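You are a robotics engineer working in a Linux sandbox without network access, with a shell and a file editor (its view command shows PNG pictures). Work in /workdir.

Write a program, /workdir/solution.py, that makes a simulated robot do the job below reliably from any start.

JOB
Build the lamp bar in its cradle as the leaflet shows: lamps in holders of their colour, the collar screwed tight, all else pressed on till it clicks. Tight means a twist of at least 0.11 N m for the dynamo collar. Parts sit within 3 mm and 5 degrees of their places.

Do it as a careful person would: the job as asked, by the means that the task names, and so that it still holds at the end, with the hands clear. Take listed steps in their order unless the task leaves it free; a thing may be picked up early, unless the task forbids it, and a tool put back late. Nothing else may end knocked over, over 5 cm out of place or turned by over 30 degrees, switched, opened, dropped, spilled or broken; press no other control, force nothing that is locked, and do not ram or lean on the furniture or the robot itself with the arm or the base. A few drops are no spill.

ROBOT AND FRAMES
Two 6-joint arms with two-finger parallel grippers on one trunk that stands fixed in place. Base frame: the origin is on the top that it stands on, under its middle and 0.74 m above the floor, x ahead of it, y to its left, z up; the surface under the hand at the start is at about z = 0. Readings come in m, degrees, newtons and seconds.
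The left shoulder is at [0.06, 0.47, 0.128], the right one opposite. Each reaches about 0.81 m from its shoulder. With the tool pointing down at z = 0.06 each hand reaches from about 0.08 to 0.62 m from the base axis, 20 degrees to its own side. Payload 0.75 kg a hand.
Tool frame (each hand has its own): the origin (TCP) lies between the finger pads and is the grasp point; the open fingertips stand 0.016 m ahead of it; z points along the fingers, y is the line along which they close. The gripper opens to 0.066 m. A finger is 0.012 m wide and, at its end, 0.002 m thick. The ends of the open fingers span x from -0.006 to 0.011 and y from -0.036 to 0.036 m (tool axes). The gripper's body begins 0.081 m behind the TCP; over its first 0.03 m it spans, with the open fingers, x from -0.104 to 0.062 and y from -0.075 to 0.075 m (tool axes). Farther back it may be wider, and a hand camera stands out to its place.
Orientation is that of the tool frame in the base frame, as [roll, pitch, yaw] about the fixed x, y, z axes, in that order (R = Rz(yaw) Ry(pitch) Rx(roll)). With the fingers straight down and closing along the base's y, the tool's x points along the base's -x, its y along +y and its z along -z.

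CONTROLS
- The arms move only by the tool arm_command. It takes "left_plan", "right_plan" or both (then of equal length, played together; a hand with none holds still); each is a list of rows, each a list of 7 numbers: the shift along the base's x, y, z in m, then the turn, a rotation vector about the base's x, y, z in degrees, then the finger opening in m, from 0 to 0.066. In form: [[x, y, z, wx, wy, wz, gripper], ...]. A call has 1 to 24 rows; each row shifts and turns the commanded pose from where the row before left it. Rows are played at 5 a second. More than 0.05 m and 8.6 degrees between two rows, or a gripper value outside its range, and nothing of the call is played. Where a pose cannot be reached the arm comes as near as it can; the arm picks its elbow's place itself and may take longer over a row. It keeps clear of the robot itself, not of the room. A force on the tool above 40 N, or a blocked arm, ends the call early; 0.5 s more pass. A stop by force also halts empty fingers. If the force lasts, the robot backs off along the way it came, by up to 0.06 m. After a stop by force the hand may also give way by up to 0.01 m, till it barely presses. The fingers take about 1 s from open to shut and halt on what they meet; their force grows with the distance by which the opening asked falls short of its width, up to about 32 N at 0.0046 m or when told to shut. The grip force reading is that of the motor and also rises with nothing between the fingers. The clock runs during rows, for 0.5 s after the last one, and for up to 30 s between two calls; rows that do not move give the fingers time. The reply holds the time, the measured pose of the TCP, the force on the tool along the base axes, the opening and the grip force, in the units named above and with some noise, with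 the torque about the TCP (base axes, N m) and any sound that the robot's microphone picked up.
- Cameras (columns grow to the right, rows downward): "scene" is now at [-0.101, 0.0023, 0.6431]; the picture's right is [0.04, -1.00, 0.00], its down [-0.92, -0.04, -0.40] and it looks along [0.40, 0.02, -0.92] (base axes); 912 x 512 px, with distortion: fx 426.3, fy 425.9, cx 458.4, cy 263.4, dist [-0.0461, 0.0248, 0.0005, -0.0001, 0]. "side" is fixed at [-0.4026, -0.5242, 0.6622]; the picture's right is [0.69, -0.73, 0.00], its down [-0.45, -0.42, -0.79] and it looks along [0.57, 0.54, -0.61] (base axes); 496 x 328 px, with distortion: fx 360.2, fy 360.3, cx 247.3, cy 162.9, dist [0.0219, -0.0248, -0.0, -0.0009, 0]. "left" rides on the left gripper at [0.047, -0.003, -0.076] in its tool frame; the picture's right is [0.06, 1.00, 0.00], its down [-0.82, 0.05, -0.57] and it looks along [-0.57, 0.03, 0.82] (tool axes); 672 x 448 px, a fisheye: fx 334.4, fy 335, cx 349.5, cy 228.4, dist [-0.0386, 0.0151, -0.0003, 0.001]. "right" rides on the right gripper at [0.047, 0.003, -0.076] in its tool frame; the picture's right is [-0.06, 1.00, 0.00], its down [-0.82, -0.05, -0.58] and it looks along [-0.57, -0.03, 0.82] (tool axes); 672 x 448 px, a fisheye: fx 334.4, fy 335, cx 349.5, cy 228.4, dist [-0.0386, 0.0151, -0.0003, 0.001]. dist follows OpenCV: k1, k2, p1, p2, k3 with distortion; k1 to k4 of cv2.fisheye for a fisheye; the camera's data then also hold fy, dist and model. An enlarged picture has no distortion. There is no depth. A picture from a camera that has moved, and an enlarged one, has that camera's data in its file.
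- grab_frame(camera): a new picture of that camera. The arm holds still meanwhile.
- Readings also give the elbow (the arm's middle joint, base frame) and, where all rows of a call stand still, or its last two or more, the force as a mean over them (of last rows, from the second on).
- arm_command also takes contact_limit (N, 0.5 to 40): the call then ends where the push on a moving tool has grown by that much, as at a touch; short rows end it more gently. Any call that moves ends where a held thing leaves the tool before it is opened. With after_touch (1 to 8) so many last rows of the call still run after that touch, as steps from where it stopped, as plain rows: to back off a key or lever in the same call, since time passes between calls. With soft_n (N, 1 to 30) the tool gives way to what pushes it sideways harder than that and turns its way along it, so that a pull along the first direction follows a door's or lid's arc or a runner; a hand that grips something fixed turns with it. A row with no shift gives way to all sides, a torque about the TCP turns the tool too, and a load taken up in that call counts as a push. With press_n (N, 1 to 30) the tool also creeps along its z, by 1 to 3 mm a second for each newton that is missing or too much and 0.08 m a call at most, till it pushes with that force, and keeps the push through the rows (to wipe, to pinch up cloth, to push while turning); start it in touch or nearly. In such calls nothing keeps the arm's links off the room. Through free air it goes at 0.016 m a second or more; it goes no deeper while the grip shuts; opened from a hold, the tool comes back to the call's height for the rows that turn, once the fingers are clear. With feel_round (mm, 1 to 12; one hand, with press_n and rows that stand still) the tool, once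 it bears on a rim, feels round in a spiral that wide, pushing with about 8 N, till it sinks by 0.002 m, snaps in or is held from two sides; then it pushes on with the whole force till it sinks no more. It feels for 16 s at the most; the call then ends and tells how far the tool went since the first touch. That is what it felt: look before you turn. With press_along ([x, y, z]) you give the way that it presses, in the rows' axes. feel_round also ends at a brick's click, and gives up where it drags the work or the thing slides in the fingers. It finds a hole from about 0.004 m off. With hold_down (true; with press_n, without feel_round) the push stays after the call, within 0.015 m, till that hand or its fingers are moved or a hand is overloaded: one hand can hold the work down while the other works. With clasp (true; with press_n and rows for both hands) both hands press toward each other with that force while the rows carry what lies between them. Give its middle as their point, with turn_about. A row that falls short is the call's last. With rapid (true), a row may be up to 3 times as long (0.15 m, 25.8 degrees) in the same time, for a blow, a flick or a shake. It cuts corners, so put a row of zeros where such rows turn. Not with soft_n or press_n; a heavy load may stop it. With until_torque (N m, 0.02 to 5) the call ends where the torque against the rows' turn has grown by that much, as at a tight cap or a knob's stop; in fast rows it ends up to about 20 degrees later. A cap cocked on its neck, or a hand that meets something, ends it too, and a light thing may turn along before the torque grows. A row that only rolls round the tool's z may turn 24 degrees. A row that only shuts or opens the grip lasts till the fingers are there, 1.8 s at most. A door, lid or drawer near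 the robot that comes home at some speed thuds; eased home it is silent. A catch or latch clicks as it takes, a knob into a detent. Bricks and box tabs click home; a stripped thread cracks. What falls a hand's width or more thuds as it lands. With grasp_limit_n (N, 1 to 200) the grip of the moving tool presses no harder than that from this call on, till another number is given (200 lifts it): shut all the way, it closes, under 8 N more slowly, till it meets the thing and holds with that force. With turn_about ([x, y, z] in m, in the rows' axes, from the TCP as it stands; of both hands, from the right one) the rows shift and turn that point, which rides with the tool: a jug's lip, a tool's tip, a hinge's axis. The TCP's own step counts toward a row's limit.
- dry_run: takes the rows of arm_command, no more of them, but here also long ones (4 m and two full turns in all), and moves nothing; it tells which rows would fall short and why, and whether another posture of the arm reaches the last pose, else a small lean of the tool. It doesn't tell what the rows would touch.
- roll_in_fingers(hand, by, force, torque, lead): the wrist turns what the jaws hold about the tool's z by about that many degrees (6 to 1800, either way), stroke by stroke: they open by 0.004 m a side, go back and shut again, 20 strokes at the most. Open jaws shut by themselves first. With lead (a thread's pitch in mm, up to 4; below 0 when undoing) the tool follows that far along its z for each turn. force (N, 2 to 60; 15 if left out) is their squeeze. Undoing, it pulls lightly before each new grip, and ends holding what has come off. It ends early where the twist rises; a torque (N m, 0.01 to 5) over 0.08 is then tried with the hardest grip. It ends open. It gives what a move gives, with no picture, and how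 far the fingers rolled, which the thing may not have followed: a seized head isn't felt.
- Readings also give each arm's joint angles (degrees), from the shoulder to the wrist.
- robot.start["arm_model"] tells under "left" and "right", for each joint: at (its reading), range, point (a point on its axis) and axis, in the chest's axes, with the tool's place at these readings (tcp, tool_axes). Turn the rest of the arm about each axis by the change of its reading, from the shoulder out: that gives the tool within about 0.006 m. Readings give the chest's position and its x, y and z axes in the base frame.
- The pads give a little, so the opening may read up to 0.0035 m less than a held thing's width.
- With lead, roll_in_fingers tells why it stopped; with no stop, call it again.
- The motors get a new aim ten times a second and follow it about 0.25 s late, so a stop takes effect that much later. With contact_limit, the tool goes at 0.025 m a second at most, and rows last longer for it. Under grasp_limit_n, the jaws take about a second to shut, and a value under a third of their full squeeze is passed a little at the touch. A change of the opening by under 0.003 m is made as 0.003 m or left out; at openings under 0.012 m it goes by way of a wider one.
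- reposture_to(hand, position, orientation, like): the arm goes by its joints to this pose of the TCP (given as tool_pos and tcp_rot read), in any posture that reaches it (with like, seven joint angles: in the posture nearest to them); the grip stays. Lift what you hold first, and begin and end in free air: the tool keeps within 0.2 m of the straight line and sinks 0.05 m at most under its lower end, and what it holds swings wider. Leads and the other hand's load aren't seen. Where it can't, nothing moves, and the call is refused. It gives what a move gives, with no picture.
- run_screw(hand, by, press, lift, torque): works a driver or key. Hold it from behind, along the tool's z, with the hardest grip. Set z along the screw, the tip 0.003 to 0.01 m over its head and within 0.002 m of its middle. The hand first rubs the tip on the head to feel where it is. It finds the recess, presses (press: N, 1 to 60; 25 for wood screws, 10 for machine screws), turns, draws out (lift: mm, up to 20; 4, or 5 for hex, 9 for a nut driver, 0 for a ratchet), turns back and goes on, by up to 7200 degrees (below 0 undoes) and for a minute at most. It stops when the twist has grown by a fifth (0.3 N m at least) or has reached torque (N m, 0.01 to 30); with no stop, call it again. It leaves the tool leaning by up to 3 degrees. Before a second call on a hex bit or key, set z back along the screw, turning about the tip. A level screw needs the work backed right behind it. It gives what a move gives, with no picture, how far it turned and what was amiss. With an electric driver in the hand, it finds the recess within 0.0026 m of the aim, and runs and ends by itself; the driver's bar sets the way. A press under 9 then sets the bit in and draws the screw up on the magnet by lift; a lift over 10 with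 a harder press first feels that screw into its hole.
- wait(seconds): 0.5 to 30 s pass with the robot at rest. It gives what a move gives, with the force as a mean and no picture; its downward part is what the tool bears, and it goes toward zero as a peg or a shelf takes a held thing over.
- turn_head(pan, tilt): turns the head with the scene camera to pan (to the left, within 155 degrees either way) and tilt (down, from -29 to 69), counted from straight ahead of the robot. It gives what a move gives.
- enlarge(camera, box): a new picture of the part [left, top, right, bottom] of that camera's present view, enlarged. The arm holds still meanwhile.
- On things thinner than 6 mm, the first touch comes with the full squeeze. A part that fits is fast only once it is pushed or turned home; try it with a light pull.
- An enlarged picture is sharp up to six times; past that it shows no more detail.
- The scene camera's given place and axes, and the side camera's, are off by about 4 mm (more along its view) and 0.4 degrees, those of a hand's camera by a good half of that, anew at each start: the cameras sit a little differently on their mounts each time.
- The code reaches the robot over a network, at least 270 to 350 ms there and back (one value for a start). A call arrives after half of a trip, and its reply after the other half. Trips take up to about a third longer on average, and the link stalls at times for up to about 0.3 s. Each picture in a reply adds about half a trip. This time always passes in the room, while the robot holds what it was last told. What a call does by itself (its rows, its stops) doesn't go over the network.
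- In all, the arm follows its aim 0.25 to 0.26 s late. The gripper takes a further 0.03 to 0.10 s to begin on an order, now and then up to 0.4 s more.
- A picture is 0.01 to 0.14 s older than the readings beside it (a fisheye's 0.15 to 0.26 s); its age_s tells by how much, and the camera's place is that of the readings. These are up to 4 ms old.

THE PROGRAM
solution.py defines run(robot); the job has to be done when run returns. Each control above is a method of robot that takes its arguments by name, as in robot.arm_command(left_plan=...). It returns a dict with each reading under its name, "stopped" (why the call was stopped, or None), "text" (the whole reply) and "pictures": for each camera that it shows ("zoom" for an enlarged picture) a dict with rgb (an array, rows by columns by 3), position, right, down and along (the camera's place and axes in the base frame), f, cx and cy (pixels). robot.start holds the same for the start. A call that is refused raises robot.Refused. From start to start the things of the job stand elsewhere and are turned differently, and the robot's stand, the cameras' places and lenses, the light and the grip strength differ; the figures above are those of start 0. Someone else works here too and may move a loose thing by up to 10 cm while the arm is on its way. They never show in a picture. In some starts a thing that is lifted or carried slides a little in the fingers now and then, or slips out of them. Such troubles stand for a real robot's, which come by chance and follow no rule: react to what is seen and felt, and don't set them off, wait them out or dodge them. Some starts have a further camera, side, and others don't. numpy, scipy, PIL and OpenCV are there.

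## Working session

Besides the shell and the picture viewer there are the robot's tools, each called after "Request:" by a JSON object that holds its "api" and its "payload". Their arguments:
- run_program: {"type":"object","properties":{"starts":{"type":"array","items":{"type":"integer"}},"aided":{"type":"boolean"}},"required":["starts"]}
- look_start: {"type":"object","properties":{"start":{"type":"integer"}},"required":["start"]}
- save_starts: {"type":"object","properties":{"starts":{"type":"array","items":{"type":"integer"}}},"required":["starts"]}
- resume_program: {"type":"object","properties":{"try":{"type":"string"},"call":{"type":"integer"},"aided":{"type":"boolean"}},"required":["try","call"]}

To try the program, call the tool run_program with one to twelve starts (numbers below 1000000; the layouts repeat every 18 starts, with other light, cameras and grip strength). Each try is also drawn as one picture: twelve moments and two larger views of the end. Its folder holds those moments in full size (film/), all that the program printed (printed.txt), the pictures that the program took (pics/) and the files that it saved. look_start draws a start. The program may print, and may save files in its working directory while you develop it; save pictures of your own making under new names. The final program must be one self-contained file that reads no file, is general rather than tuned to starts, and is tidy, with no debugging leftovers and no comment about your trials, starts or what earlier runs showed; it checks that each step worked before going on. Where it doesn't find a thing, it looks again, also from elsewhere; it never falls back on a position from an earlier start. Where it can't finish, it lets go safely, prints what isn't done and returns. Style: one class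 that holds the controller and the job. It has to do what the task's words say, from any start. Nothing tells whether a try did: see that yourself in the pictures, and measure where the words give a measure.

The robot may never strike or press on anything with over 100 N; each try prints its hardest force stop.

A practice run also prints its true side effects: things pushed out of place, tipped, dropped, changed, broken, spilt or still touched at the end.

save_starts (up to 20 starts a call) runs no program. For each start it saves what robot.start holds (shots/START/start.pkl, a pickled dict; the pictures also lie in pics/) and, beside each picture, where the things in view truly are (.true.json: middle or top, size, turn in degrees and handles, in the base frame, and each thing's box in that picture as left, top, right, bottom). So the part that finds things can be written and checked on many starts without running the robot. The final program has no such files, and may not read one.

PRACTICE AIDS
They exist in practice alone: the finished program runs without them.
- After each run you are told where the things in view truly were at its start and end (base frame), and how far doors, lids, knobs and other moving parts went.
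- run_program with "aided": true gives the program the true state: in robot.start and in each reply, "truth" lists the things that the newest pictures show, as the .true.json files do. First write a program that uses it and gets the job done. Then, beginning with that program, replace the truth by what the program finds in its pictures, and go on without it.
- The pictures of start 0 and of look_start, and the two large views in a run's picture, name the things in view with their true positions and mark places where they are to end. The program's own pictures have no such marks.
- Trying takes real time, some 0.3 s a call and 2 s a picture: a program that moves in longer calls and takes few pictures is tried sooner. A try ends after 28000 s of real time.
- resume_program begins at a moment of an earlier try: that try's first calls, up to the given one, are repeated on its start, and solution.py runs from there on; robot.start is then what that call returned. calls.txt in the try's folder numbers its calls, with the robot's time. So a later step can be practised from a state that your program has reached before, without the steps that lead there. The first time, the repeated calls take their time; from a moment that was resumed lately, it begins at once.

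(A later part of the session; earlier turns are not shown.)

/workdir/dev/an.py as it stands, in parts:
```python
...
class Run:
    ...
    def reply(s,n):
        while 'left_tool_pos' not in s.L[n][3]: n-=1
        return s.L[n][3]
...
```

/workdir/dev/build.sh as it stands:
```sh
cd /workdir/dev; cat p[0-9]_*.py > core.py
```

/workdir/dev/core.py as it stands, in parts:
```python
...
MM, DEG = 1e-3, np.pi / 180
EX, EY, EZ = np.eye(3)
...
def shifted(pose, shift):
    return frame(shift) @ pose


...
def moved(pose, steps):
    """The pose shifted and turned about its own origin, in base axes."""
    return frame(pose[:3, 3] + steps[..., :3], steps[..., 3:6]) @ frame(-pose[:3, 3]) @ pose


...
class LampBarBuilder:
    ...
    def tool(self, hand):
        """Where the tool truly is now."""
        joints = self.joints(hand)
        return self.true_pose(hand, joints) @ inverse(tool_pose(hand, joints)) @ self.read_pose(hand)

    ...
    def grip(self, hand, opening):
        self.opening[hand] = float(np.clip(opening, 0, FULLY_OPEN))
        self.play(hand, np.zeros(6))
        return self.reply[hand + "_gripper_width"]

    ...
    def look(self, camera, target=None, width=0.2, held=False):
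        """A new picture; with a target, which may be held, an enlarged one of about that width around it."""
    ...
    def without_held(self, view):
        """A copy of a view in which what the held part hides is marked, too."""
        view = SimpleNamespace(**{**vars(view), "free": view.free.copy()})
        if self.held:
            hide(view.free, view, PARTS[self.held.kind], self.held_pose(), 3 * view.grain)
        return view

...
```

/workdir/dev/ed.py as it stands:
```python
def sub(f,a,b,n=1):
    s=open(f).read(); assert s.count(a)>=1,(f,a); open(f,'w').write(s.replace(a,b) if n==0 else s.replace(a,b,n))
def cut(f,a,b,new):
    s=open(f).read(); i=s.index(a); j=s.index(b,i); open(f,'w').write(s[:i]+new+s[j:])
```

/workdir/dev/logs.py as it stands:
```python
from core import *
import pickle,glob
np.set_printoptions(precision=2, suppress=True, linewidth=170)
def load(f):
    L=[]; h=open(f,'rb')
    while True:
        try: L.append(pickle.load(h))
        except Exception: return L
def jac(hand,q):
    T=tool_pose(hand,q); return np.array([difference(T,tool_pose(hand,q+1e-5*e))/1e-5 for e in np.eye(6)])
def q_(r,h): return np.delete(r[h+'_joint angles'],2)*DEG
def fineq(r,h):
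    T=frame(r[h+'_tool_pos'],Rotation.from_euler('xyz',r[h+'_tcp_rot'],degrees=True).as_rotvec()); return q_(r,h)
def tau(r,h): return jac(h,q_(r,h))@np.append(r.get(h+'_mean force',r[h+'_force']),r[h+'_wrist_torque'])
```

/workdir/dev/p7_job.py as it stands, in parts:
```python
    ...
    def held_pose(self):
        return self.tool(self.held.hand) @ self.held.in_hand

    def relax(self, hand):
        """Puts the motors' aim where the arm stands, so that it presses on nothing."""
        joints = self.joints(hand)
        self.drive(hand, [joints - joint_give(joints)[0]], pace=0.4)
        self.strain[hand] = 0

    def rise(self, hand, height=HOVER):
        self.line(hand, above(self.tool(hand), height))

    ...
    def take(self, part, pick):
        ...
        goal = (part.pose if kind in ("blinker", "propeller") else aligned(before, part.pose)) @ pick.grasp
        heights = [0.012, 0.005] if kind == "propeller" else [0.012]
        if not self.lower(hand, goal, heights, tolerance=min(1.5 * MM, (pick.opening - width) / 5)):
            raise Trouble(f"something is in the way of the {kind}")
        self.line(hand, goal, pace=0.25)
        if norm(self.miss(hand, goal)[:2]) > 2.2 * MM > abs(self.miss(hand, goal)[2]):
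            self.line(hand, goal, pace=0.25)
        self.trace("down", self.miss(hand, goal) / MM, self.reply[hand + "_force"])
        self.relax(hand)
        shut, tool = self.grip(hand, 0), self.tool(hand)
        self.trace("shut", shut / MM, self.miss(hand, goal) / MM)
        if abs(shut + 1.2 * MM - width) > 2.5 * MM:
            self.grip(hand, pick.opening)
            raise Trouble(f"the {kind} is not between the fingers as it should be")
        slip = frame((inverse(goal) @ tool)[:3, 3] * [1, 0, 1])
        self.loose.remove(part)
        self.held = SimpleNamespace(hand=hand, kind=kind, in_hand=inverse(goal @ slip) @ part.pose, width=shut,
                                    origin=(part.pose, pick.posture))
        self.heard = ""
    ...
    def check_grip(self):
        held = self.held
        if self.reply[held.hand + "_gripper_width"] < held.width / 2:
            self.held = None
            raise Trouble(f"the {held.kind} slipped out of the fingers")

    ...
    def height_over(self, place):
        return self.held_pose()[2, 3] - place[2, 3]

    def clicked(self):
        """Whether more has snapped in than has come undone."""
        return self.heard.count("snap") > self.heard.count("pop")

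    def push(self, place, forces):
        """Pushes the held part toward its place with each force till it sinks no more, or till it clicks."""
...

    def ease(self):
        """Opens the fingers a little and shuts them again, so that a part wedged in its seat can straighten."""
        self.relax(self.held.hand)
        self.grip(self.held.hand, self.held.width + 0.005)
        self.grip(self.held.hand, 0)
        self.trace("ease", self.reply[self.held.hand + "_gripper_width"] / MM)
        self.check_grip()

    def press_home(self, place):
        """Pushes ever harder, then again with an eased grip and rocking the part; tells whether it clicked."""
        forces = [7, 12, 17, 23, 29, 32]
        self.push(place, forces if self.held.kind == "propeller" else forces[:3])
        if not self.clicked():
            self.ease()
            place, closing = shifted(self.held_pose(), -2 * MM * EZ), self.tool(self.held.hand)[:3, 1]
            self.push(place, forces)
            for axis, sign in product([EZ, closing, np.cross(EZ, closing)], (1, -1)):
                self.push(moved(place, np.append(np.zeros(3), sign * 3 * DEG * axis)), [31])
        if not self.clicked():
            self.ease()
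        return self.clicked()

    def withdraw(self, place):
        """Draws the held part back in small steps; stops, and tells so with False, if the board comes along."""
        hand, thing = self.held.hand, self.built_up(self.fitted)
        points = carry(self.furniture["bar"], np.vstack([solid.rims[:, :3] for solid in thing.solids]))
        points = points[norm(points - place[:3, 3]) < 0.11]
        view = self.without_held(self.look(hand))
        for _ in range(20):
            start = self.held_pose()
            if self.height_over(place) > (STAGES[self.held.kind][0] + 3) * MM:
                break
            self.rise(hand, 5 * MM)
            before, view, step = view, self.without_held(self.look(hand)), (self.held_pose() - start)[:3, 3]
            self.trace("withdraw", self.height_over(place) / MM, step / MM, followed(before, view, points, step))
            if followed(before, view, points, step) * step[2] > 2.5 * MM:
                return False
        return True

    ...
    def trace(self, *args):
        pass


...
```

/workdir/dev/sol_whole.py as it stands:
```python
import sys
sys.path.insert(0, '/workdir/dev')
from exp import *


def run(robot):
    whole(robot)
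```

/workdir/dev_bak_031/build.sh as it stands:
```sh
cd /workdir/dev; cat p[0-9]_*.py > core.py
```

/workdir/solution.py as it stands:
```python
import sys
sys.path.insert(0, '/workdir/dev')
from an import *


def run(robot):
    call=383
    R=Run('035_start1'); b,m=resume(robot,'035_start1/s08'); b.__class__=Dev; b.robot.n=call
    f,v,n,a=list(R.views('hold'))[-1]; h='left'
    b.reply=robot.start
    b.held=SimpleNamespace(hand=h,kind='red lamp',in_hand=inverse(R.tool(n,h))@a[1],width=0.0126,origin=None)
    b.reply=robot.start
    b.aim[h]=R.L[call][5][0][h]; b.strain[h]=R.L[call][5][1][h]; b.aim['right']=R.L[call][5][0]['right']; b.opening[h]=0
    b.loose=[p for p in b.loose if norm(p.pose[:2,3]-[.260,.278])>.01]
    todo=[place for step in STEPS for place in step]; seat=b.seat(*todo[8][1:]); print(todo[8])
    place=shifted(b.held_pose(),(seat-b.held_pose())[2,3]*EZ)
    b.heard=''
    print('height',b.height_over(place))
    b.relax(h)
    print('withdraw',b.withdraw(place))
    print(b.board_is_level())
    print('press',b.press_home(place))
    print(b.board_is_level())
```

Request:
{"api": "resume_program", "payload": {"try": "035_start1", "call": 383, "aided": true}}

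```text
start 1: the program ran to its end; ended at 997 s after 31 calls; force stops 0; side effects: nl lamp5 is still touched; picture: runs/036_start1/film.png
truly, at the start (base frame, m): dynamo middle [0.306, -0.232, 0.012], turned -177.0 degrees; dynamo collar middle [0.503, -0.215, 0.021], turned -159.0 degrees; blinker block middle [0.365, -0.398, 0.007], turned -11.0 degrees; red lamp middle [0.349, 0.367, 0.007], turned 80.0 degrees; green lamp middle [0.336, 0.118, 0.007], turned -111.0 degrees; yellow lamp middle [0.31, 0.305, 0.007], turned -173.0 degrees; yellow lamp middle [0.463, 0.016, 0.007], turned 68.0 degrees; green lamp middle [0.498, 0.165, 0.007], turned 53.0 degrees; red lamp middle [0.255, 0.278, 0.007], turned 153.0 degrees; lamp lens middle [0.341, 0.178, 0.013], turned -171.0 degrees; lamp lens middle [0.46, 0.434, 0.012], turned 120.0 degrees; lamp lens middle [0.432, 0.134, 0.018], turned -65.0 degrees; lamp lens middle [0.471, -0.128, 0.012], turned 30.0 degrees; lamp lens middle [0.225, 0.408, 0.012], turned -82.0 degrees; lamp lens middle [0.479, -0.04, 0.012], turned -107.0 degrees; propeller middle [0.291, -0.37, 0.008], turned 151.0 degrees
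truly, at the end (base frame, m): dynamo middle [0.27, 0.036, 0.06], turned -91.0 degrees; dynamo collar middle [0.27, 0.036, 0.045], turned -93.0 degrees; blinker block middle [0.27, -0.014, 0.031], turned 90.0 degrees; red lamp middle [0.27, 0.201, 0.034], turned 105.0 degrees; green lamp middle [0.27, 0.161, 0.034], turned 105.0 degrees; yellow lamp middle [0.27, 0.121, 0.034], turned 121.0 degrees; yellow lamp middle [0.27, -0.049, 0.034], turned -149.0 degrees; green lamp middle [0.27, -0.089, 0.034], turned -59.0 degrees; red lamp middle [0.27, -0.128, 0.039], turned 150.0 degrees; lamp lens middle [0.341, 0.178, 0.013], turned -171.0 degrees; lamp lens middle [0.46, 0.434, 0.012], turned 120.0 degrees; lamp lens middle [0.432, 0.134, 0.018], turned -65.0 degrees; lamp lens middle [0.471, -0.128, 0.012], turned 30.0 degrees; lamp lens middle [0.225, 0.408, 0.012], turned -82.0 degrees; lamp lens middle [0.479, -0.04, 0.012], turned -107.0 degrees; propeller middle [0.291, -0.37, 0.008], turned 151.0 degrees
('red lamp', -165, 29.8)
height -0.004007198792401519
  955 withdraw -2.188 [-0.3  0.3  1.1] 0.8
  957 withdraw 0.619 [0.1 0.  2.8] 1.0
withdraw False
  957 board [35.1  9.9 25.3  9.9 16.8]
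True
  964 bear 7 28.694 [-0.   1.1  0.9 -0.1  0.1  0.1] [ 2.1 -4.   5. ] 12.8 
  965 bear 12 28.562 [-0.2  1.1  0.8 -0.1 -0.2 -0. ] [ 0.3  4.4 10.7] 12.8 
  966 bear 17 27.506 [-0.2  0.9 -0.3  0.1 -0.  -0. ] [-0.5  2.1 16.1] 12.8 
  970 ease 12.8
  972 bear 7 27.944 [ 0.  -0.4  3.3 -0.5 -0.6 -0.3] [-0.7 -2.5 10.1] 12.8 
  973 bear 12 27.633 [-0.  -0.3  3.  -0.5 -0.3 -0.2] [-0.3  2.8 10.9] 12.8 
  975 bear 17 27.076 [-0.1 -0.4  2.4 -0.4 -0.1 -0.2] [-1.2  2.  16.2] 12.8 
  976 bear 23 26.567 [ 0.1  0.1  1.9 -0.3 -0.  -0.1] [-0.4  2.5 20. ] 12.8 
  978 bear 29 26.125 [-0.1  0.1  1.5 -0.4  0.1  0. ] [ 1. -4. 25.] 12.8 
  979 bear 32 25.904 [-0.6 -0.   1.3 -0.4  0.1  0. ] [ 1.   0.9 27.9] 12.8 
  980 bear 31 25.858 [-0.8  0.1  1.2 -0.2  0.3 -0.5] [ 1.8  1.6 25.6] 12.8 
  982 bear 31 25.821 [-1.2  0.1  1.2 -0.9  1.  -0.1] [  4.  -17.4  21.4] 12.8 
  984 bear 31 25.886 [-1.2  0.2  1.2 -0.4  0.2 -0.5] [ 2.3 -2.2 25.8] 12.8 
  987 bear 31 25.123 [-1.5  0.2  0.5 -0.5  0.2 -0.1] [-1.4  4.6 31.1] 12.8 
  989 bear 31 25.774 [-1.3  0.6  1.1 -0.6  0.5 -0.1] [ 1.3 -0.8 26. ] 12.8 
  991 bear 31 25.518 [-1.5  0.2  0.9 -0.7  0.8 -0. ] [  5.3 -18.3  20. ] 12.9 
  996 ease 12.9
press False
  996 board [35.   9.8 15.3 15.6 13.2]
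True
```

```bash
cd /workdir/dev; cat tr.py; python - <<'EOF'
import sys; sys.path.insert(0,'.')
from an import *
L=load('/workdir/runs/036_start1/log.pkl')
for e in L:
    T=[t for t in e[3].get('truth',[]) if t['name']=='red lamp' and t['centre'][1]<0]
    if T and e[1]!='enlarge': print(e[0],e[3].get('clock'),{k:v for k,v in T[0].items() if k in('centre','tilt','size','turn')},e[3].get('left_gripper_width'))
print(T[0])
EOF
```

```text
from an import *
# tr.py RUN t0 t1 name... : truth over time
L=load(f'/workdir/runs/{sys.argv[1]}/log.pkl'); t0,t1=map(float,sys.argv[2:4]); last=None; t=0
for e in L:
    r=e[3]; t=r.get('clock',t)
    if not t0<=t<=t1: continue
    s=''
    for k in sys.argv[4:]:
        for T in r.get('truth',[]):
            if T['name']==k: s+=f" {k[-6:]} {np.round(np.array(T['centre'])*1000).astype(int)} t{T['tilt']:.0f}"
    if s!=last: print(e[0],e[1][:6],t,s, e[4].partition('heard')[2][:20])
    last=s
384 952.8 {'centre': [0.269, -0.129, 0.038], 'size': [0.014, 0.014, 0.03], 'tilt': 7} 0.0128
385 None {'centre': [0.269, -0.129, 0.038], 'size': [0.014, 0.014, 0.03], 'tilt': 7} None
386 954.9 {'centre': [0.269, -0.129, 0.039], 'size': [0.014, 0.014, 0.03], 'tilt': 7} 0.0128
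387 None {'centre': [0.269, -0.129, 0.04], 'size': [0.014, 0.014, 0.03], 'tilt': 7} None
388 956.8 {'centre': [0.269, -0.129, 0.042], 'size': [0.014, 0.014, 0.03], 'tilt': 7} 0.0128
389 None {'centre': [0.269, -0.129, 0.043], 'size': [0.014, 0.014, 0.03], 'tilt': 7} None
392 963.5 {'centre': [0.268, -0.128, 0.04], 'size': [0.014, 0.014, 0.03], 'tilt': 7} 0.0128
393 964.7 {'centre': [0.268, -0.128, 0.04], 'size': [0.014, 0.014, 0.03], 'tilt': 7} 0.0128
394 966.2 {'centre': [0.268, -0.128, 0.04], 'size': [0.014, 0.014, 0.03], 'tilt': 7} 0.0128
395 967.7 {'centre': [0.269, -0.128, 0.04], 'size': [0.014, 0.014, 0.03], 'tilt': 7} 0.0128
396 969.0 {'centre': [0.269, -0.128, 0.04], 'size': [0.014, 0.014, 0.03], 'tilt': 5} 0.0178
397 970.3 {'centre': [0.269, -0.128, 0.04], 'size': [0.014, 0.014, 0.03], 'tilt': 5} 0.0128
398 972.2 {'centre': [0.269, -0.128, 0.04], 'size': [0.014, 0.014, 0.03], 'tilt': 6} 0.0128
399 973.4 {'centre': [0.269, -0.128, 0.039], 'size': [0.014, 0.014, 0.03], 'tilt': 5} 0.0128
400 974.7 {'centre': [0.269, -0.128, 0.039], 'size': [0.014, 0.014, 0.03], 'tilt': 5} 0.0128
401 976.1 {'centre': [0.269, -0.128, 0.038], 'size': [0.014, 0.014, 0.03], 'tilt': 5} 0.0128
402 977.6 {'centre': [0.269, -0.128, 0.038], 'size': [0.014, 0.014, 0.03], 'tilt': 5} 0.0128
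403 979.0 {'centre': [0.269, -0.128, 0.037], 'size': [0.014, 0.014, 0.03], 'tilt': 5} 0.0128
404 980.5 {'centre': [0.269, -0.128, 0.037], 'size': [0.014, 0.014, 0.03], 'tilt': 5} 0.0128
405 982.4 {'centre': [0.269, -0.128, 0.038], 'size': [0.014, 0.014, 0.03], 'tilt': 6} 0.0128
406 984.2 {'centre': [0.268, -0.127, 0.038], 'size': [0.014, 0.014, 0.03], 'tilt': 8} 0.0128
407 986.9 {'centre': [0.269, -0.128, 0.037], 'size': [0.014, 0.014, 0.03], 'tilt': 3} 0.0128
408 988.8 {'centre': [0.268, -0.128, 0.038], 'size': [0.014, 0.014, 0.03], 'tilt': 5} 0.0128
409 991.1 {'centre': [0.269, -0.127, 0.038], 'size': [0.014, 0.014, 0.03], 'tilt': 7} 0.0129
410 993.0 {'centre': [0.269, -0.127, 0.038], 'size': [0.014, 0.014, 0.03], 'tilt': 7} 0.0128
411 994.4 {'centre': [0.27, -0.128, 0.039], 'size': [0.014, 0.014, 0.03], 'tilt': 2} 0.0178
412 995.6 {'centre': [0.27, -0.128, 0.039], 'size': [0.014, 0.014, 0.03], 'tilt': 2} 0.0129
{'name': 'red lamp', 'centre': [0.27, -0.128, 0.039], 'size': [0.014, 0.014, 0.03], 'yaw': 150.0, 'tilt': 2, 'foot_top_z': [0.024, 0.054]}
```

View /workdir/runs/036_start1/film.png

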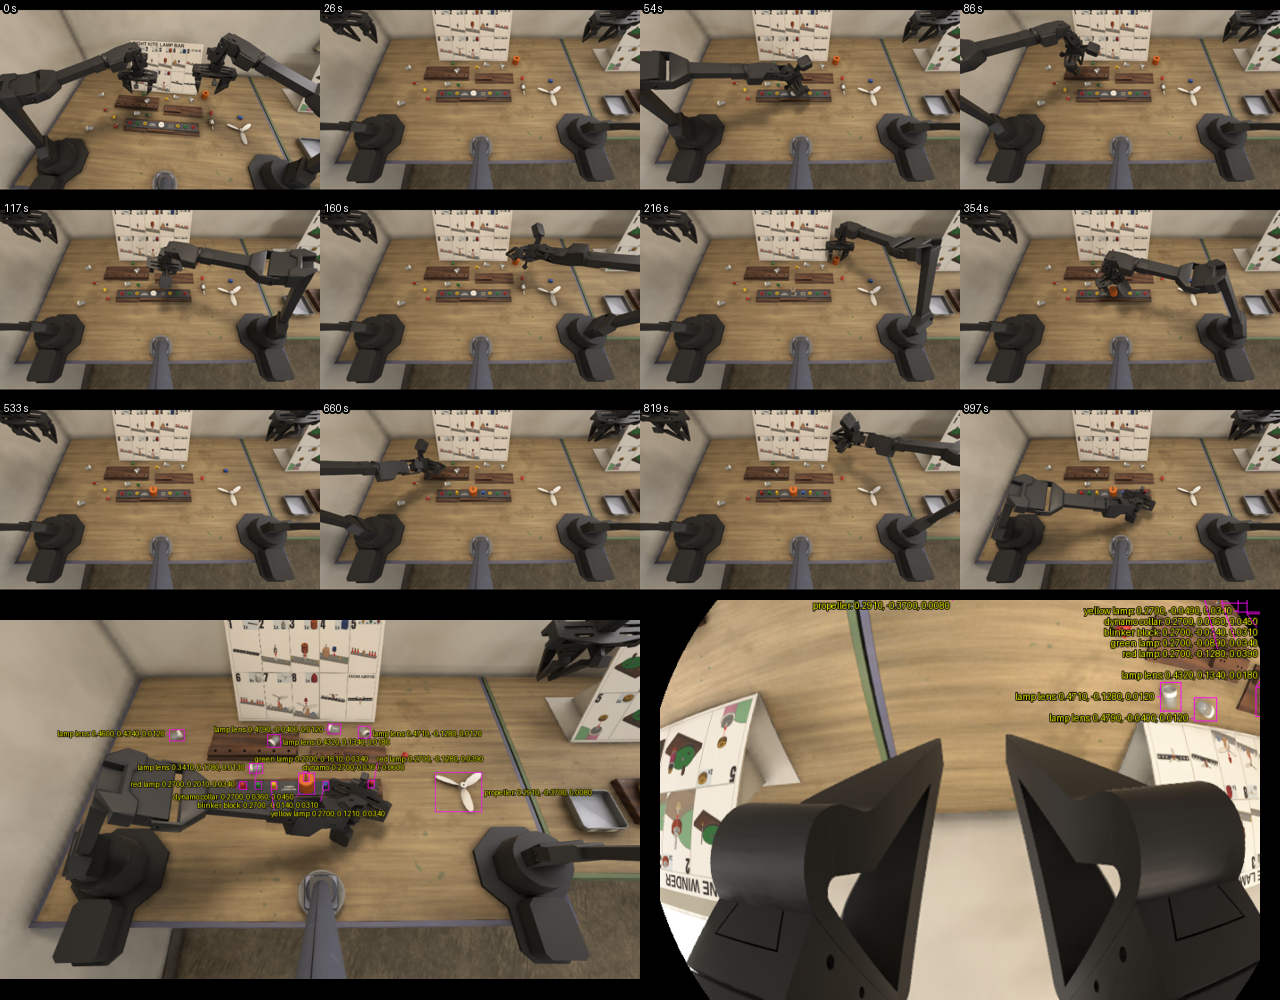

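```bash
cd /workdir; cat dev/p2_shapes.py
```

```text
# ---------------------------------------------------------------- shapes


def signed_gap(*beyond):
    """The distance to a solid (negative inside) from how far points lie beyond each pair of its faces."""
    return np.sqrt(sum(np.maximum(b, 0) ** 2 for b in beyond)) + np.minimum(np.max(beyond, 0), 0)


def lathe(colour, profile, x=0, y=0, weight=1.0):
    """A solid of revolution about z; the profile runs as (radius, z) from its bottom to its top."""
    profile, centre = np.array(profile, float) * MM, np.array([x, y, 0]) * MM
    steps = np.diff(profile, axis=0)
    normals = unit(np.stack([steps[:, 1], -steps[:, 0]], -1))
    ring = circle(int(np.clip(profile[:, 0].max() / (0.35 * MM), 8, 32)))
    skin, sides, rims = [], [], []
    for start, step, normal in zip(profile, steps, normals):
        count = int(norm(step) / (1.5 * MM)) + 1
        for radius, z in start + np.outer((np.arange(count) + 0.5) / count, step):
            sides.append((radius, z, *normal))
            area = np.full((len(ring), 1), radius * norm(step) / count)
            skin.append(np.hstack([centre + radius * ring + z * EZ, normal[0] * ring + normal[1] * EZ, area]))
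    for (radius, z), lower, upper in zip(profile[1:], normals, normals[1:]):
        rims.append(np.hstack([centre + radius * ring + z * EZ, np.cross(EZ, ring),
                               lower[0] * ring + lower[1] * EZ, upper[0] * ring + upper[1] * EZ]))
    heights = profile[1:-1, 1] + np.arange(len(profile) - 2) * 1e-9

    def gap(points):
        z = points[..., 2]
        out = np.hypot(points[..., 0] - centre[0], points[..., 1] - centre[1]) - np.interp(z, heights, profile[1:-1, 0])
        return signed_gap(out, np.maximum(profile[0, 1] - z, z - profile[-1, 1]))

    return SimpleNamespace(colour=colour, weight=weight, centre=centre, skin=np.vstack(skin), gap=gap,
                           sides=np.array(sides), rims=np.vstack(rims))


def rod(colour, radius, bottom, top, **more):
    return lathe(colour, [(0, bottom), (radius, bottom), (radius, top), (0, top)], **more)


def block(colour, half_x, half_y, bottom, top, x=0, y=0, spacing=1.5, weight=1.0):
    half = np.array([half_x, half_y, (top - bottom) / 2]) * MM
    centre = np.array([x, y, (top + bottom) / 2]) * MM
    counts = (2 * half / (spacing * MM)).astype(int) + 1
    ticks = [np.outer((np.arange(n) + 0.5) / n * 2 - 1, axis) * half for n, axis in zip(counts, np.eye(3))]
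    skin, rims = [], []
    for k in range(3):
        first, second = np.eye(3)[k - 1], np.eye(3)[k - 2]
        face = (ticks[k - 1][:, None] + ticks[k - 2]).reshape(-1, 3)
        for a in (1, -1):
            normal = a * np.eye(3)[k]
            skin.append(np.hstack([centre + face + normal * half, np.tile([*normal, MM ** 2], (len(face), 1))]))
            for b in (1, -1):
                faces = np.tile(np.concatenate([np.eye(3)[k], a * first, b * second]), (counts[k], 1))
                rims.append(np.hstack([centre + ticks[k] + (a * first + b * second) * half, faces]))
    return SimpleNamespace(colour=colour, weight=weight, centre=centre, skin=np.vstack(skin), sides=np.zeros((0, 4)),
                           gap=lambda points: signed_gap(*np.moveaxis(abs(points - centre) - half, -1, 0)),
                           rims=np.vstack(rims))


def blade(heading):
    """One twisted blade of the propeller, spanned between its high and its low edge; beneath it counts as solid."""
    stations = np.array([8, 25.1, 50.2, 68.2, 75.3]) * MM
    edges = np.array([[[3.6, 9.6, 12, 10.75, 6.5], [12, 13.3, 11.9, 10.3, 9.45]],
                      [[-3.6, -9.1, -9.1, -5, 0.5], [4.8, 3.4, 4.75, 6.2, 7.85]]]) * MM
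    axes = turned(EZ, heading)[:3, :3]

    def chord(radius):
        radius = np.clip(radius, stations[0], stations[-1])
        return [np.stack([radius, *[np.interp(radius, stations, row) for row in edge]], -1) @ axes.T for edge in edges]

    def gap(points):
        high, low = chord(points @ axes[:, 0])
        flat = (high - low) * [1, 1, 0]
        off = points - low - np.clip(dot(points - low, flat) / dot(flat, flat), 0, 1)[..., None] * (high - low)
        return signed_gap(norm(off[..., :2]) - 0.4 * MM, np.maximum(off[..., 2] - 0.4 * MM, -points[..., 2]))

    high, low = chord(np.linspace(11.5, 74.5, 28) * MM)
    across, area = unit(high - low), norm(high - low)[:, None] * MM / 2
    face = np.cross(axes[:, 0], across)
    skin = [np.hstack([low + share * (high - low), side * face, area]) for share in (0.2, 0.5, 0.8) for side in (1, -1)]
    skin += [np.hstack([high, across, area / 3]), np.hstack([low, -across, area / 3])]
    rims = [np.hstack([edge, unit(np.gradient(edge, axis=0)), face, -face]) for edge in (high, low)]
    return SimpleNamespace(colour="pale", weight=0.5, centre=np.zeros(3), skin=np.vstack(skin), sides=np.zeros((0, 4)),
                           gap=gap, rims=np.vstack(rims))


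def placed(solid, shift):
    """A copy of a solid, shifted."""
    copy = SimpleNamespace(**vars(solid))
    copy.centre, copy.gap = solid.centre + shift, lambda points: solid.gap(points - shift)
    copy.skin, copy.rims = solid.skin + np.pad(shift, (0, 4)), solid.rims + np.pad(shift, (0, 9))
    return copy


def shrunk(thing, by):
    return SimpleNamespace(hull=thing.hull, gap=lambda points: thing.gap(points) + by)


def shape(*solids, creases=True):
    """Solids joined into one thing, with a sample of its skin to compare with the colours in a picture."""
    chance, spots = np.random.default_rng(0), []
    for solid in solids:
        covered = np.any([other.gap(solid.skin[:, :3] + 0.5 * MM * solid.skin[:, 3:6]) < 0
                          for other in solids if other is not solid], 0)
        share = solid.skin[:, 6] * np.where(covered, 1e-6, 1)
        count = int(30 + 130 * min(solid.weight, 1))
        picks = np.searchsorted(np.cumsum(share) / share.sum(), (np.arange(count) + chance.random(count)) / count)
        spots.append(solid.skin[picks, :6])
    skin = np.vstack([np.vstack([solid.skin[:, :3], solid.rims[:, :3]]) for solid in solids])
    hull, middle = skin[ConvexHull(skin).vertices], np.average(solids[0].skin[:, :3], 0, solids[0].skin[:, 6])
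    return SimpleNamespace(solids=solids, spots=spots, creases=creases, hull=hull, middle=middle,
                           radius=norm(hull - middle).max(), cloud=np.vstack([hull, np.vstack(spots)[:, :3]]),
                           gap=lambda points: np.min([solid.gap(points) for solid in solids], 0))


def outline(thing, eye):
    """Points and directions of the edges that show from an eye, all in the thing's own frame."""
    points, tangents, trust = [], [], []
    for solid in thing.solids:
        spot, along, first, second = np.split(solid.rims, 4, axis=1)
        sharp = thing.creases & (dot(first, second) < 0.3)
        first, second = dot(first, eye - spot) > 0, dot(second, eye - spot) > 0
        shows = (first != second) | (first & second & sharp)
        points.append(spot[shows])
        tangents.append(along[shows])
        trust.append(np.where(first != second, 1, 0.5)[shows])
        radius, z, outward, upward = solid.sides[solid.sides[:, 2] > 0.05].T
        sight = eye - solid.centre
        cosine = (radius - upward * (sight[2] - z) / outward) / norm(sight[:2])
        shows = abs(cosine) < 1
        for side in (1, -1):
            angle = np.arctan2(sight[1], sight[0]) + side * np.arccos(cosine[shows])
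            ray = np.stack([np.cos(angle), np.sin(angle), 0 * angle], -1)
            spot = solid.centre + radius[shows, None] * ray + z[shows, None] * EZ
            points.append(spot)
            tangents.append(unit(np.cross(outward[shows, None] * ray + upward[shows, None] * EZ, eye - spot)))
            trust.append(np.ones(len(spot)))
    points, tangents, trust = np.vstack(points), np.vstack(tangents), np.concatenate(trust)
    way = points[:, None] + unit(eye - points)[:, None] * (np.geomspace(0.6, 60, 20) * MM)[:, None]
    shows = np.min([solid.gap(way).min(1) for solid in thing.solids if solid.colour != "glass"], 0) > -0.2 * MM
    return points[shows], tangents[shows], trust[shows]


BOARD_Z, HOLDER_Z, BOSS_Z = 22, 29.8, 32
HOLDERS = [(85, "yellow"), (125, "green"), (165, "red"), (-85, "yellow"), (-125, "green"), (-165, "red")]
FITTINGS = [rod(colour, 8.85, BOARD_Z, HOLDER_Z, y=y, weight=0.15) for y, colour in HOLDERS]
FITTINGS.append(rod("pale", 14.7, BOARD_Z, BOSS_Z, weight=0.15))
BOARD = block("board", 20.8, 185, 12, BOARD_Z, spacing=8)
# The board is loose in its cradle. It lies level, or else with a long side or an end caught on the rim.
BOARD_POSES = [np.eye(4)] + [
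    frame(edge - side * back, side * angle * DEG * axis) @ frame(-edge) for side in (1, -1)
    for edge, back, axis, angle in [(np.array([side * 20.8, 0, 7.8]) * MM, 3 * MM * EX, EY, 15),
                                    (np.array([0, side * 185, 7.8]) * MM, MM * EY, -EX, 1.7)]]
FURNITURE = {
    "bar": shape(block("wood", 36.8, 199, 0, 7.8, spacing=14), BOARD, *FITTINGS,
                 *[block("wood", 5.5, 69.6, 7.8, 18.6, x=x, spacing=12) for x in (27.2, -27.2)],
                 *[block("wood", 15.2, 5.7, 7.8, 18.3, y=y, spacing=12) for y in (191.3, -191.3)], creases=False),
    "lamp rack": shape(block("wood", 50, 130, 0, 6, spacing=12), block("wood", 14, 126, 6, 18, x=-28, spacing=12),
                       *[rod("dark", 4.05, 17.9, 18, x=-28, y=42 * k - 105) for k in range(6)], creases=False),
    "plug rack": shape(block("wood", 35, 110, 0, 6, spacing=12), block("wood", 18, 45, 6, 16, y=60, spacing=12),
                       creases=False)}
SOCKETS = shape(*FITTINGS)
LEAFLET, LEAFLET_LEAN = shape(block("pale", 1, 210, 0, 300, spacing=12), creases=False), turned(EY, 30 * DEG)
TABLE = np.array([(0.45, 0.6, 0), (0.45, -0.6, 0), (-0.31, -0.6, 0), (-0.31, 0.6, 0)])
TRUNK = shape(rod("dark", 54, 0, 45), block("dark", 33, 30, 45, 105, spacing=20),
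              *[rod("dark", 28, z, z + 50, x=25 - 0.3 * z) for z in range(105, 500, 50)])
ARM_FOOT = shape(rod("dark", 113, 0, 22), rod("dark", 90, 22, 130), rod("dark", 62, 130, 150),
                 block("dark", 60, 55, 0, 80, x=-140, spacing=20))

BLADES = [blade(heading * DEG) for heading in (60, 180, 300)]
PARTS = {
    "dynamo": shape(rod("metal", 12, 5, 30), rod("dark", 12, 0, 5, weight=0.25),
                    rod("brass", 4.5, 30, 34, weight=0.1), rod("metal", 2, 34, 62, weight=0.35),
                    *[rod("brass", 1.6, -8.5, 0, y=y, weight=0.1) for y in (6, -6)]),
    "collar": shape(lathe("orange", [(0, 0), (19.3, 0), (19.3, 41), (19, 43), (0, 43)]),
                    rod("dark", 6.2, 43, 43.05, weight=0.2), rod("dark", 14, -0.05, 0, weight=0.2)),
    "blinker": shape(block("blue", 6.65, 8.9, 0.1, 21.9),
                     *[rod("brass", 1.4, -4.7, 0, y=y, weight=0.15) for y in (4.5, -4.5)]),
    "lens": shape(lathe("glass", [(0, 8), (11.9, 8), (11.9, 26), (10, 30.5), (5.5, 33.5), (0, 34)]),
                  rod("white", 12.3, 0, 8, weight=0.6), rod("glass", 9.5, -0.05, 8.05, weight=0)),
    "propeller": shape(rod("pale", 9, 0, 16), rod("dark", 2.6, 16, 16.05, weight=0.02), *BLADES),
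    "cap": shape(lathe("red", [(0, 0), (9, 0), (9, 9), (7.95, 14.3), (6.3, 18), (3.5, 21.6), (0, 23.6)])),
    **{colour + " lamp": shape(lathe(colour, [(0, 0), (7.03, 0), (7.03, 13), (5.9, 16.55), (3, 18.7), (0, 18.9)]),
                               lathe("metal", [(0, -11), (2.4, -11), (3.25, -10), (3.25, 0), (0, 0)], weight=0.3))
       for colour in ("red", "green", "yellow")}}
KIT = {kind: 6 if kind == "lens" else 2 if "lamp" in kind else 1 for kind in PARTS}
# How each part may come to rest: its axis' angle from upright and its roll about that axis, in degrees,
# and what is taken off the merit of such a pose for being unlikely.
RESTS = {**dict.fromkeys(PARTS, [(90, 0, 0), (0, 0, -0.12)]), "dynamo": [(90, 0, 0)], "propeller": [(0, 0, 0)],
         "blinker": [(90, 0, 0), (90, 90, 0), (180, 0, -0.1)], "collar": [(0, 0, 0), (90, 0, -0.1), (180, 0, -0.1)]}
STANDING = ("collar", "propeller")
# Where along its axis each part may be pinched, and how wide it is there.
PINCH = {**dict.fromkeys(PARTS, (0, 13, 14)), "dynamo": (0, 30, 24), "collar": (20, 43, 38), "blinker": (0, 21, 18),
         "lens": (6, 25, 24), "propeller": (2, 16, 18), "cap": (0, 11, 18)}
# How much worse each part's hold is measured when the hand's camera sees it from the top, not from the side.
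TOP_VIEW_COST = {**dict.fromkeys(PARTS, 1.2), "lens": 0.6, "dynamo": 0.3, "collar": 0, "propeller": 0.3}
# The turns about its axis in which a part fits its place, where not every one does.
FITTING_TURNS = {"dynamo": (0, 180), "blinker": (0, 180), "propeller": (0, 120, 240)}
# The leaflet's steps: each part's place along the bar and the height at which it seats.
STEPS = [[("dynamo", 0, 32.5)], [("collar", 0, 23.5)], [("blinker", -50, BOARD_Z)],
         [(colour + " lamp", y, HOLDER_Z) for y, colour in HOLDERS], [("lens", y, BOARD_Z) for y, _ in HOLDERS],
         [("propeller", 0, 68.5)], [("cap", 0, 85)]]
# The heights above its seat at which a part is lined up, each a little short of something it has to get past.
STAGES = {**dict.fromkeys(PARTS, [14]), "dynamo": [11.5], "collar": [74, 55, 44, 30, 16], "blinker": [8],
          "lens": [30, 11], "propeller": [29], "cap": [13]}
# How far above its seat a part that has found its way in may still resist.
CATCH = {**dict.fromkeys(PARTS, 7), "dynamo": 6, "collar": 10, "blinker": 2.7, "lens": 5, "propeller": 24, "cap": 5}
# Offsets at which a seat is tried, along the hand camera's line of sight and across it.
SEARCH = [(0, 0), (0, 0), (1.8, 0), (-1.8, 0), (0, 1.4), (0, -1.4)]
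```

```bash
cd /workdir/dev; python - <<'EOF'
from ed import *
cut('p7_job.py','    def press_home(self, place):','    def withdraw(self, place):','''    def rock(self, place):
        """Rocks the held part each way under a hard push, going on in a way as long as that lets it sink."""
        closing = self.tool(self.held.hand)[:3, 1]
        for axis, sign in product([closing, np.cross(EZ, closing), EZ], (1, -1)):
            for _ in range(3):
                height, rocked = self.height_over(place), moved(place, np.append(np.zeros(3), sign * 3 * DEG * axis))
                self.push(rocked, [31])
                if self.height_over(place) > height - 0.4 * MM:
                    break
                place = rocked

    def press_home(self, place):
        """Pushes ever harder, then again with an eased grip and rocking the part; tells whether it clicked."""
        forces = [7, 12, 17, 23, 29, 32]
        self.push(place, forces if self.held.kind == "propeller" else forces[:3])
        for attempt in range(2):
            if not self.clicked():
                self.ease()
                place = shifted(self.held_pose(), -2 * MM * EZ)
                self.push(place, forces)
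                if attempt == 0:
                    self.rock(place)
        return self.clicked()

''')
sub('p7_job.py','''        view = self.without_held(self.look(hand))
        for _ in range(20):''','''        self.relax(hand)
        view = self.without_held(self.look(hand))
        for _ in range(20):''')
EOF
sh build.sh; sed -i 's/^    b.relax(h)$//; s/^    print(.withdraw.*$//' ../solution.py; tail -8 ../solution.py
```

```text
    place=shifted(b.held_pose(),(seat-b.held_pose())[2,3]*EZ)
    b.heard=''
    print('height',b.height_over(place))


    print(b.board_is_level())
    print('press',b.press_home(place))
    print(b.board_is_level())
```

Request:
{"api": "resume_program", "payload": {"try": "035_start1", "call": 383, "aided": true}}

```text
start 1: the program ran to its end; ended at 1005 s after 33 calls; force stops 0; side effects: nl bar is still touched; nl lamp5 is still touched; picture: runs/037_start1/film.png
truly, at the start (base frame, m): dynamo middle [0.306, -0.232, 0.012], turned -177.0 degrees; dynamo collar middle [0.503, -0.215, 0.021], turned -159.0 degrees; blinker block middle [0.365, -0.398, 0.007], turned -11.0 degrees; red lamp middle [0.349, 0.367, 0.007], turned 80.0 degrees; green lamp middle [0.336, 0.118, 0.007], turned -111.0 degrees; yellow lamp middle [0.31, 0.305, 0.007], turned -173.0 degrees; yellow lamp middle [0.463, 0.016, 0.007], turned 68.0 degrees; green lamp middle [0.498, 0.165, 0.007], turned 53.0 degrees; red lamp middle [0.255, 0.278, 0.007], turned 153.0 degrees; lamp lens middle [0.341, 0.178, 0.013], turned -171.0 degrees; lamp lens middle [0.46, 0.434, 0.012], turned 120.0 degrees; lamp lens middle [0.432, 0.134, 0.018], turned -65.0 degrees; lamp lens middle [0.471, -0.128, 0.012], turned 30.0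 degrees; lamp lens middle [0.225, 0.408, 0.012], turned -82.0 degrees; lamp lens middle [0.479, -0.04, 0.012], turned -107.0 degrees; propeller middle [0.291, -0.37, 0.008], turned 151.0 degrees
truly, at the end (base frame, m): dynamo middle [0.27, 0.036, 0.06], turned -91.0 degrees; dynamo collar middle [0.27, 0.036, 0.045], turned -93.0 degrees; blinker block middle [0.27, -0.014, 0.031], turned 90.0 degrees; red lamp middle [0.27, 0.201, 0.034], turned 105.0 degrees; green lamp middle [0.27, 0.161, 0.034], turned 105.0 degrees; yellow lamp middle [0.27, 0.121, 0.034], turned 121.0 degrees; yellow lamp middle [0.271, -0.049, 0.034], turned -149.0 degrees; green lamp middle [0.271, -0.089, 0.034], turned -59.0 degrees; red lamp middle [0.271, -0.129, 0.038], turned 148.0 degrees; lamp lens middle [0.341, 0.178, 0.013], turned -171.0 degrees; lamp lens middle [0.46, 0.434, 0.012], turned 120.0 degrees; lamp lens middle [0.432, 0.134, 0.018], turned -65.0 degrees; lamp lens middle [0.471, -0.128, 0.012], turned 30.0 degrees; lamp lens middle [0.225, 0.408, 0.012], turned -82.0 degrees; lamp lens middle [0.479, -0.04, 0.012], turned -107.0 degrees; propeller middle [0.291, -0.37, 0.008], turned 151.0 degrees
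('red lamp', -165, 29.8)
height -0.004007198792401519
  951 board [34.9 12.3 19.7 15.  15.8]
True
  958 bear 7 26.453 [ 1.   0.7 -1.3 -0.1  0.4  0.6] [ 0.2 -1.9  2.3] 12.8 
  960 bear 12 26.207 [-0.2  0.7 -1.6  0.1  0.2 -0.2] [  3.7 -10.2   6.2] 12.8 
  961 bear 17 26.158 [-0.4  0.7 -1.6 -0.1  0.5  0.2] [ 0.7  2.5 10.8] 12.8 
  965 ease 12.8
  967 bear 7 26.055 [ 0.1 -0.4  3.5 -0.4 -0.3 -0.1] [-0.5  2.1 11.4] 12.8 
  968 bear 12 25.847 [ 0.2 -0.6  3.3 -0.3 -0.2  0.2] [-3.8  8.1 15.7] 12.8 
  969 bear 17 25.542 [ 0.2 -0.7  3.  -0.3 -0.2  0.2] [-2.  -1.2 23.4] 12.8 
  971 bear 23 25.72 [-0.1 -0.7  3.1 -0.3 -0.2  0. ] [-1.2 -2.3 27.5] 12.8 
  972 bear 29 25.582 [-0.3 -0.8  3.  -0.2 -0.1 -0.1] [-1.3 -5.1 34.2] 12.8 
  974 bear 32 25.296 [-0.2 -0.8  2.7 -0.8  0.2  0.3] [-0.5 -7.1 37.2] 12.9 
  976 bear 31 25.662 [-0.  -0.7  3.1 -1.   0.6  0.4] [ 1.  -6.1 32.2] 12.9 
  978 bear 31 25.021 [-0.4 -0.   2.5 -0.5  0.1  0.2] [-3.4  6.6 36.3] 12.8 
  980 bear 31 24.832 [-0.5 -0.4  2.3 -0.6  0.6  0.3] [-1.2  8.4 29.7] 12.9 
  982 bear 31 25.285 [-0.1 -0.1  2.7 -1.   0.6  0.6] [ 0.1  0.6 28.6] 12.8 
  984 bear 31 24.837 [-0.5  0.1  2.3 -0.5  0.7  0.3] [  1.9 -11.2  26.9] 12.8 
  986 bear 31 24.754 [-0.5  0.1  2.2 -0.5  0.4 -0.1] [  3.7 -14.   25.2] 12.8 
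  988 bear 31 24.63 [-1.2  0.7  2.1 -0.3  0.4 -0.2] [ 0.4  5.5 29.5] 12.8 
  990 bear 31 24.644 [-0.8  0.3  2.1 -0.7  0.8  0.8] [  1.3 -10.   26.6] 12.9 
  994 ease 12.9
  996 bear 7 26.11 [ 0.3 -0.7  3.7 -0.4 -0.7 -0.2] [-0.7  0.1 13.4] 12.9 
  998 bear 12 26.017 [ 0.1 -0.9  3.6 -0.2 -0.4  0.1] [-3.6  8.5 16.3] 12.9 
  1000 bear 17 25.652 [-0.2 -0.9  3.3 -0.  -0.4 -0.5] [-0.6 -2.9 21.4] 12.8 
  1001 bear 23 25.545 [-0.2 -0.8  3.1 -0.2 -0.2 -0.3] [-0.7  0.2 25.2] 12.8 
  1002 bear 29 25.526 [-0.3 -0.8  3.1 -0.4 -0.   0.1] [-0.6  1.5 29.3] 12.8 
  1004 bear 32 25.418 [-0.4 -0.8  3.  -0.3 -0.1  0.1] [-1.7 -0.6 34.5] 12.8 
press False
  1004 board [28.6 13.4 19.6 11.5 17.7]
True
```

```bash
cd /workdir/dev; python - <<'EOF'
from ed import *
cut('p7_job.py','    def ease(self):','    def rock(self, place):','''    def ease(self, place):
        """Grips a part in its seat afresh, so that it can straighten; higher up, if the fingers have slid down it."""
        hand = self.held.hand
        self.relax(hand)
        self.grip(hand, self.held.width + 0.006)
        if self.height_over(place) < 2 * MM:
            self.rise(hand, 3.5 * MM - self.height_over(place))
        self.grip(hand, 0)
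        self.trace("ease", self.reply[hand + "_gripper_width"] / MM, self.height_over(place) / MM)
        self.check_grip()

''')
sub('p7_job.py','''                self.ease()
                place = shifted(self.held_pose(), -2 * MM * EZ)
''','''                self.ease(place)
                place = shifted(self.held_pose(), -self.height_over(place) * EZ)
''')
EOF
sh build.sh
```

```text
(no output)
```

Request:
{"api": "resume_program", "payload": {"try": "035_start1", "call": 383, "aided": true}}

```text
start 1: the program ran to its end; ended at 971 s after 13 calls; force stops 0; side effects: nl lamp5 is still touched; picture: runs/038_start1/film.png
truly, at the start (base frame, m): dynamo middle [0.306, -0.232, 0.012], turned -177.0 degrees; dynamo collar middle [0.503, -0.215, 0.021], turned -159.0 degrees; blinker block middle [0.365, -0.398, 0.007], turned -11.0 degrees; red lamp middle [0.349, 0.367, 0.007], turned 80.0 degrees; green lamp middle [0.336, 0.118, 0.007], turned -111.0 degrees; yellow lamp middle [0.31, 0.305, 0.007], turned -173.0 degrees; yellow lamp middle [0.463, 0.016, 0.007], turned 68.0 degrees; green lamp middle [0.498, 0.165, 0.007], turned 53.0 degrees; red lamp middle [0.255, 0.278, 0.007], turned 153.0 degrees; lamp lens middle [0.341, 0.178, 0.013], turned -171.0 degrees; lamp lens middle [0.46, 0.434, 0.012], turned 120.0 degrees; lamp lens middle [0.432, 0.134, 0.018], turned -65.0 degrees; lamp lens middle [0.471, -0.128, 0.012], turned 30.0 degrees; lamp lens middle [0.225, 0.408, 0.012], turned -82.0 degrees; lamp lens middle [0.479, -0.04, 0.012], turned -107.0 degrees; propeller middle [0.291, -0.37, 0.008], turned 151.0 degrees
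truly, at the end (base frame, m): dynamo middle [0.27, 0.036, 0.06], turned -91.0 degrees; dynamo collar middle [0.27, 0.036, 0.045], turned -93.0 degrees; blinker block middle [0.27, -0.014, 0.031], turned 90.0 degrees; red lamp middle [0.27, 0.201, 0.034], turned 105.0 degrees; green lamp middle [0.27, 0.161, 0.034], turned 105.0 degrees; yellow lamp middle [0.27, 0.121, 0.034], turned 121.0 degrees; yellow lamp middle [0.27, -0.049, 0.034], turned -149.0 degrees; green lamp middle [0.27, -0.089, 0.034], turned -59.0 degrees; red lamp middle [0.27, -0.129, 0.034], turned 151.0 degrees; lamp lens middle [0.341, 0.178, 0.013], turned -171.0 degrees; lamp lens middle [0.46, 0.434, 0.012], turned 120.0 degrees; lamp lens middle [0.432, 0.134, 0.018], turned -65.0 degrees; lamp lens middle [0.471, -0.128, 0.012], turned 30.0 degrees; lamp lens middle [0.225, 0.408, 0.012], turned -82.0 degrees; lamp lens middle [0.479, -0.04, 0.012], turned -107.0 degrees; propeller middle [0.291, -0.37, 0.008], turned 151.0 degrees
('red lamp', -165, 29.8)
height -0.004007198792401519
  951 board [33.8 11.7 18.7 15.4 14.8]
True
  958 bear 7 26.471 [ 0.9  0.8 -1.3  0.   0.2  0.3] [ 0.6 -1.3  2.3] 12.8 
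  959 bear 12 26.385 [ 0.4  1.  -1.4  0.1 -0.  -0.1] [ 2.8 -7.3  6.1] 12.8 
  961 bear 17 26.28 [-0.3  0.9 -1.5 -0.   0.4  0.1] [ 0.6  1.4 12.2] 12.8 
  966 ease 12.9 3.475
  968 bear 7 32.153 [-0.8 -0.7  2.9 -0.4 -0.2 -0.1] [-0.4 -1.1 10.3] 12.9 
  970 bear 12 27.078 [ 0.1 -0.6 -1.1  0.1  0.2  0.1] [-1.6  3.6 11.2] 12.9  snap
press True
  970 board [36.3 11.9 19.  14.7 11.3]
True
```

```bash
cd /workdir; cp dev/sol_whole.py solution.py
```

```text
(no output)
```

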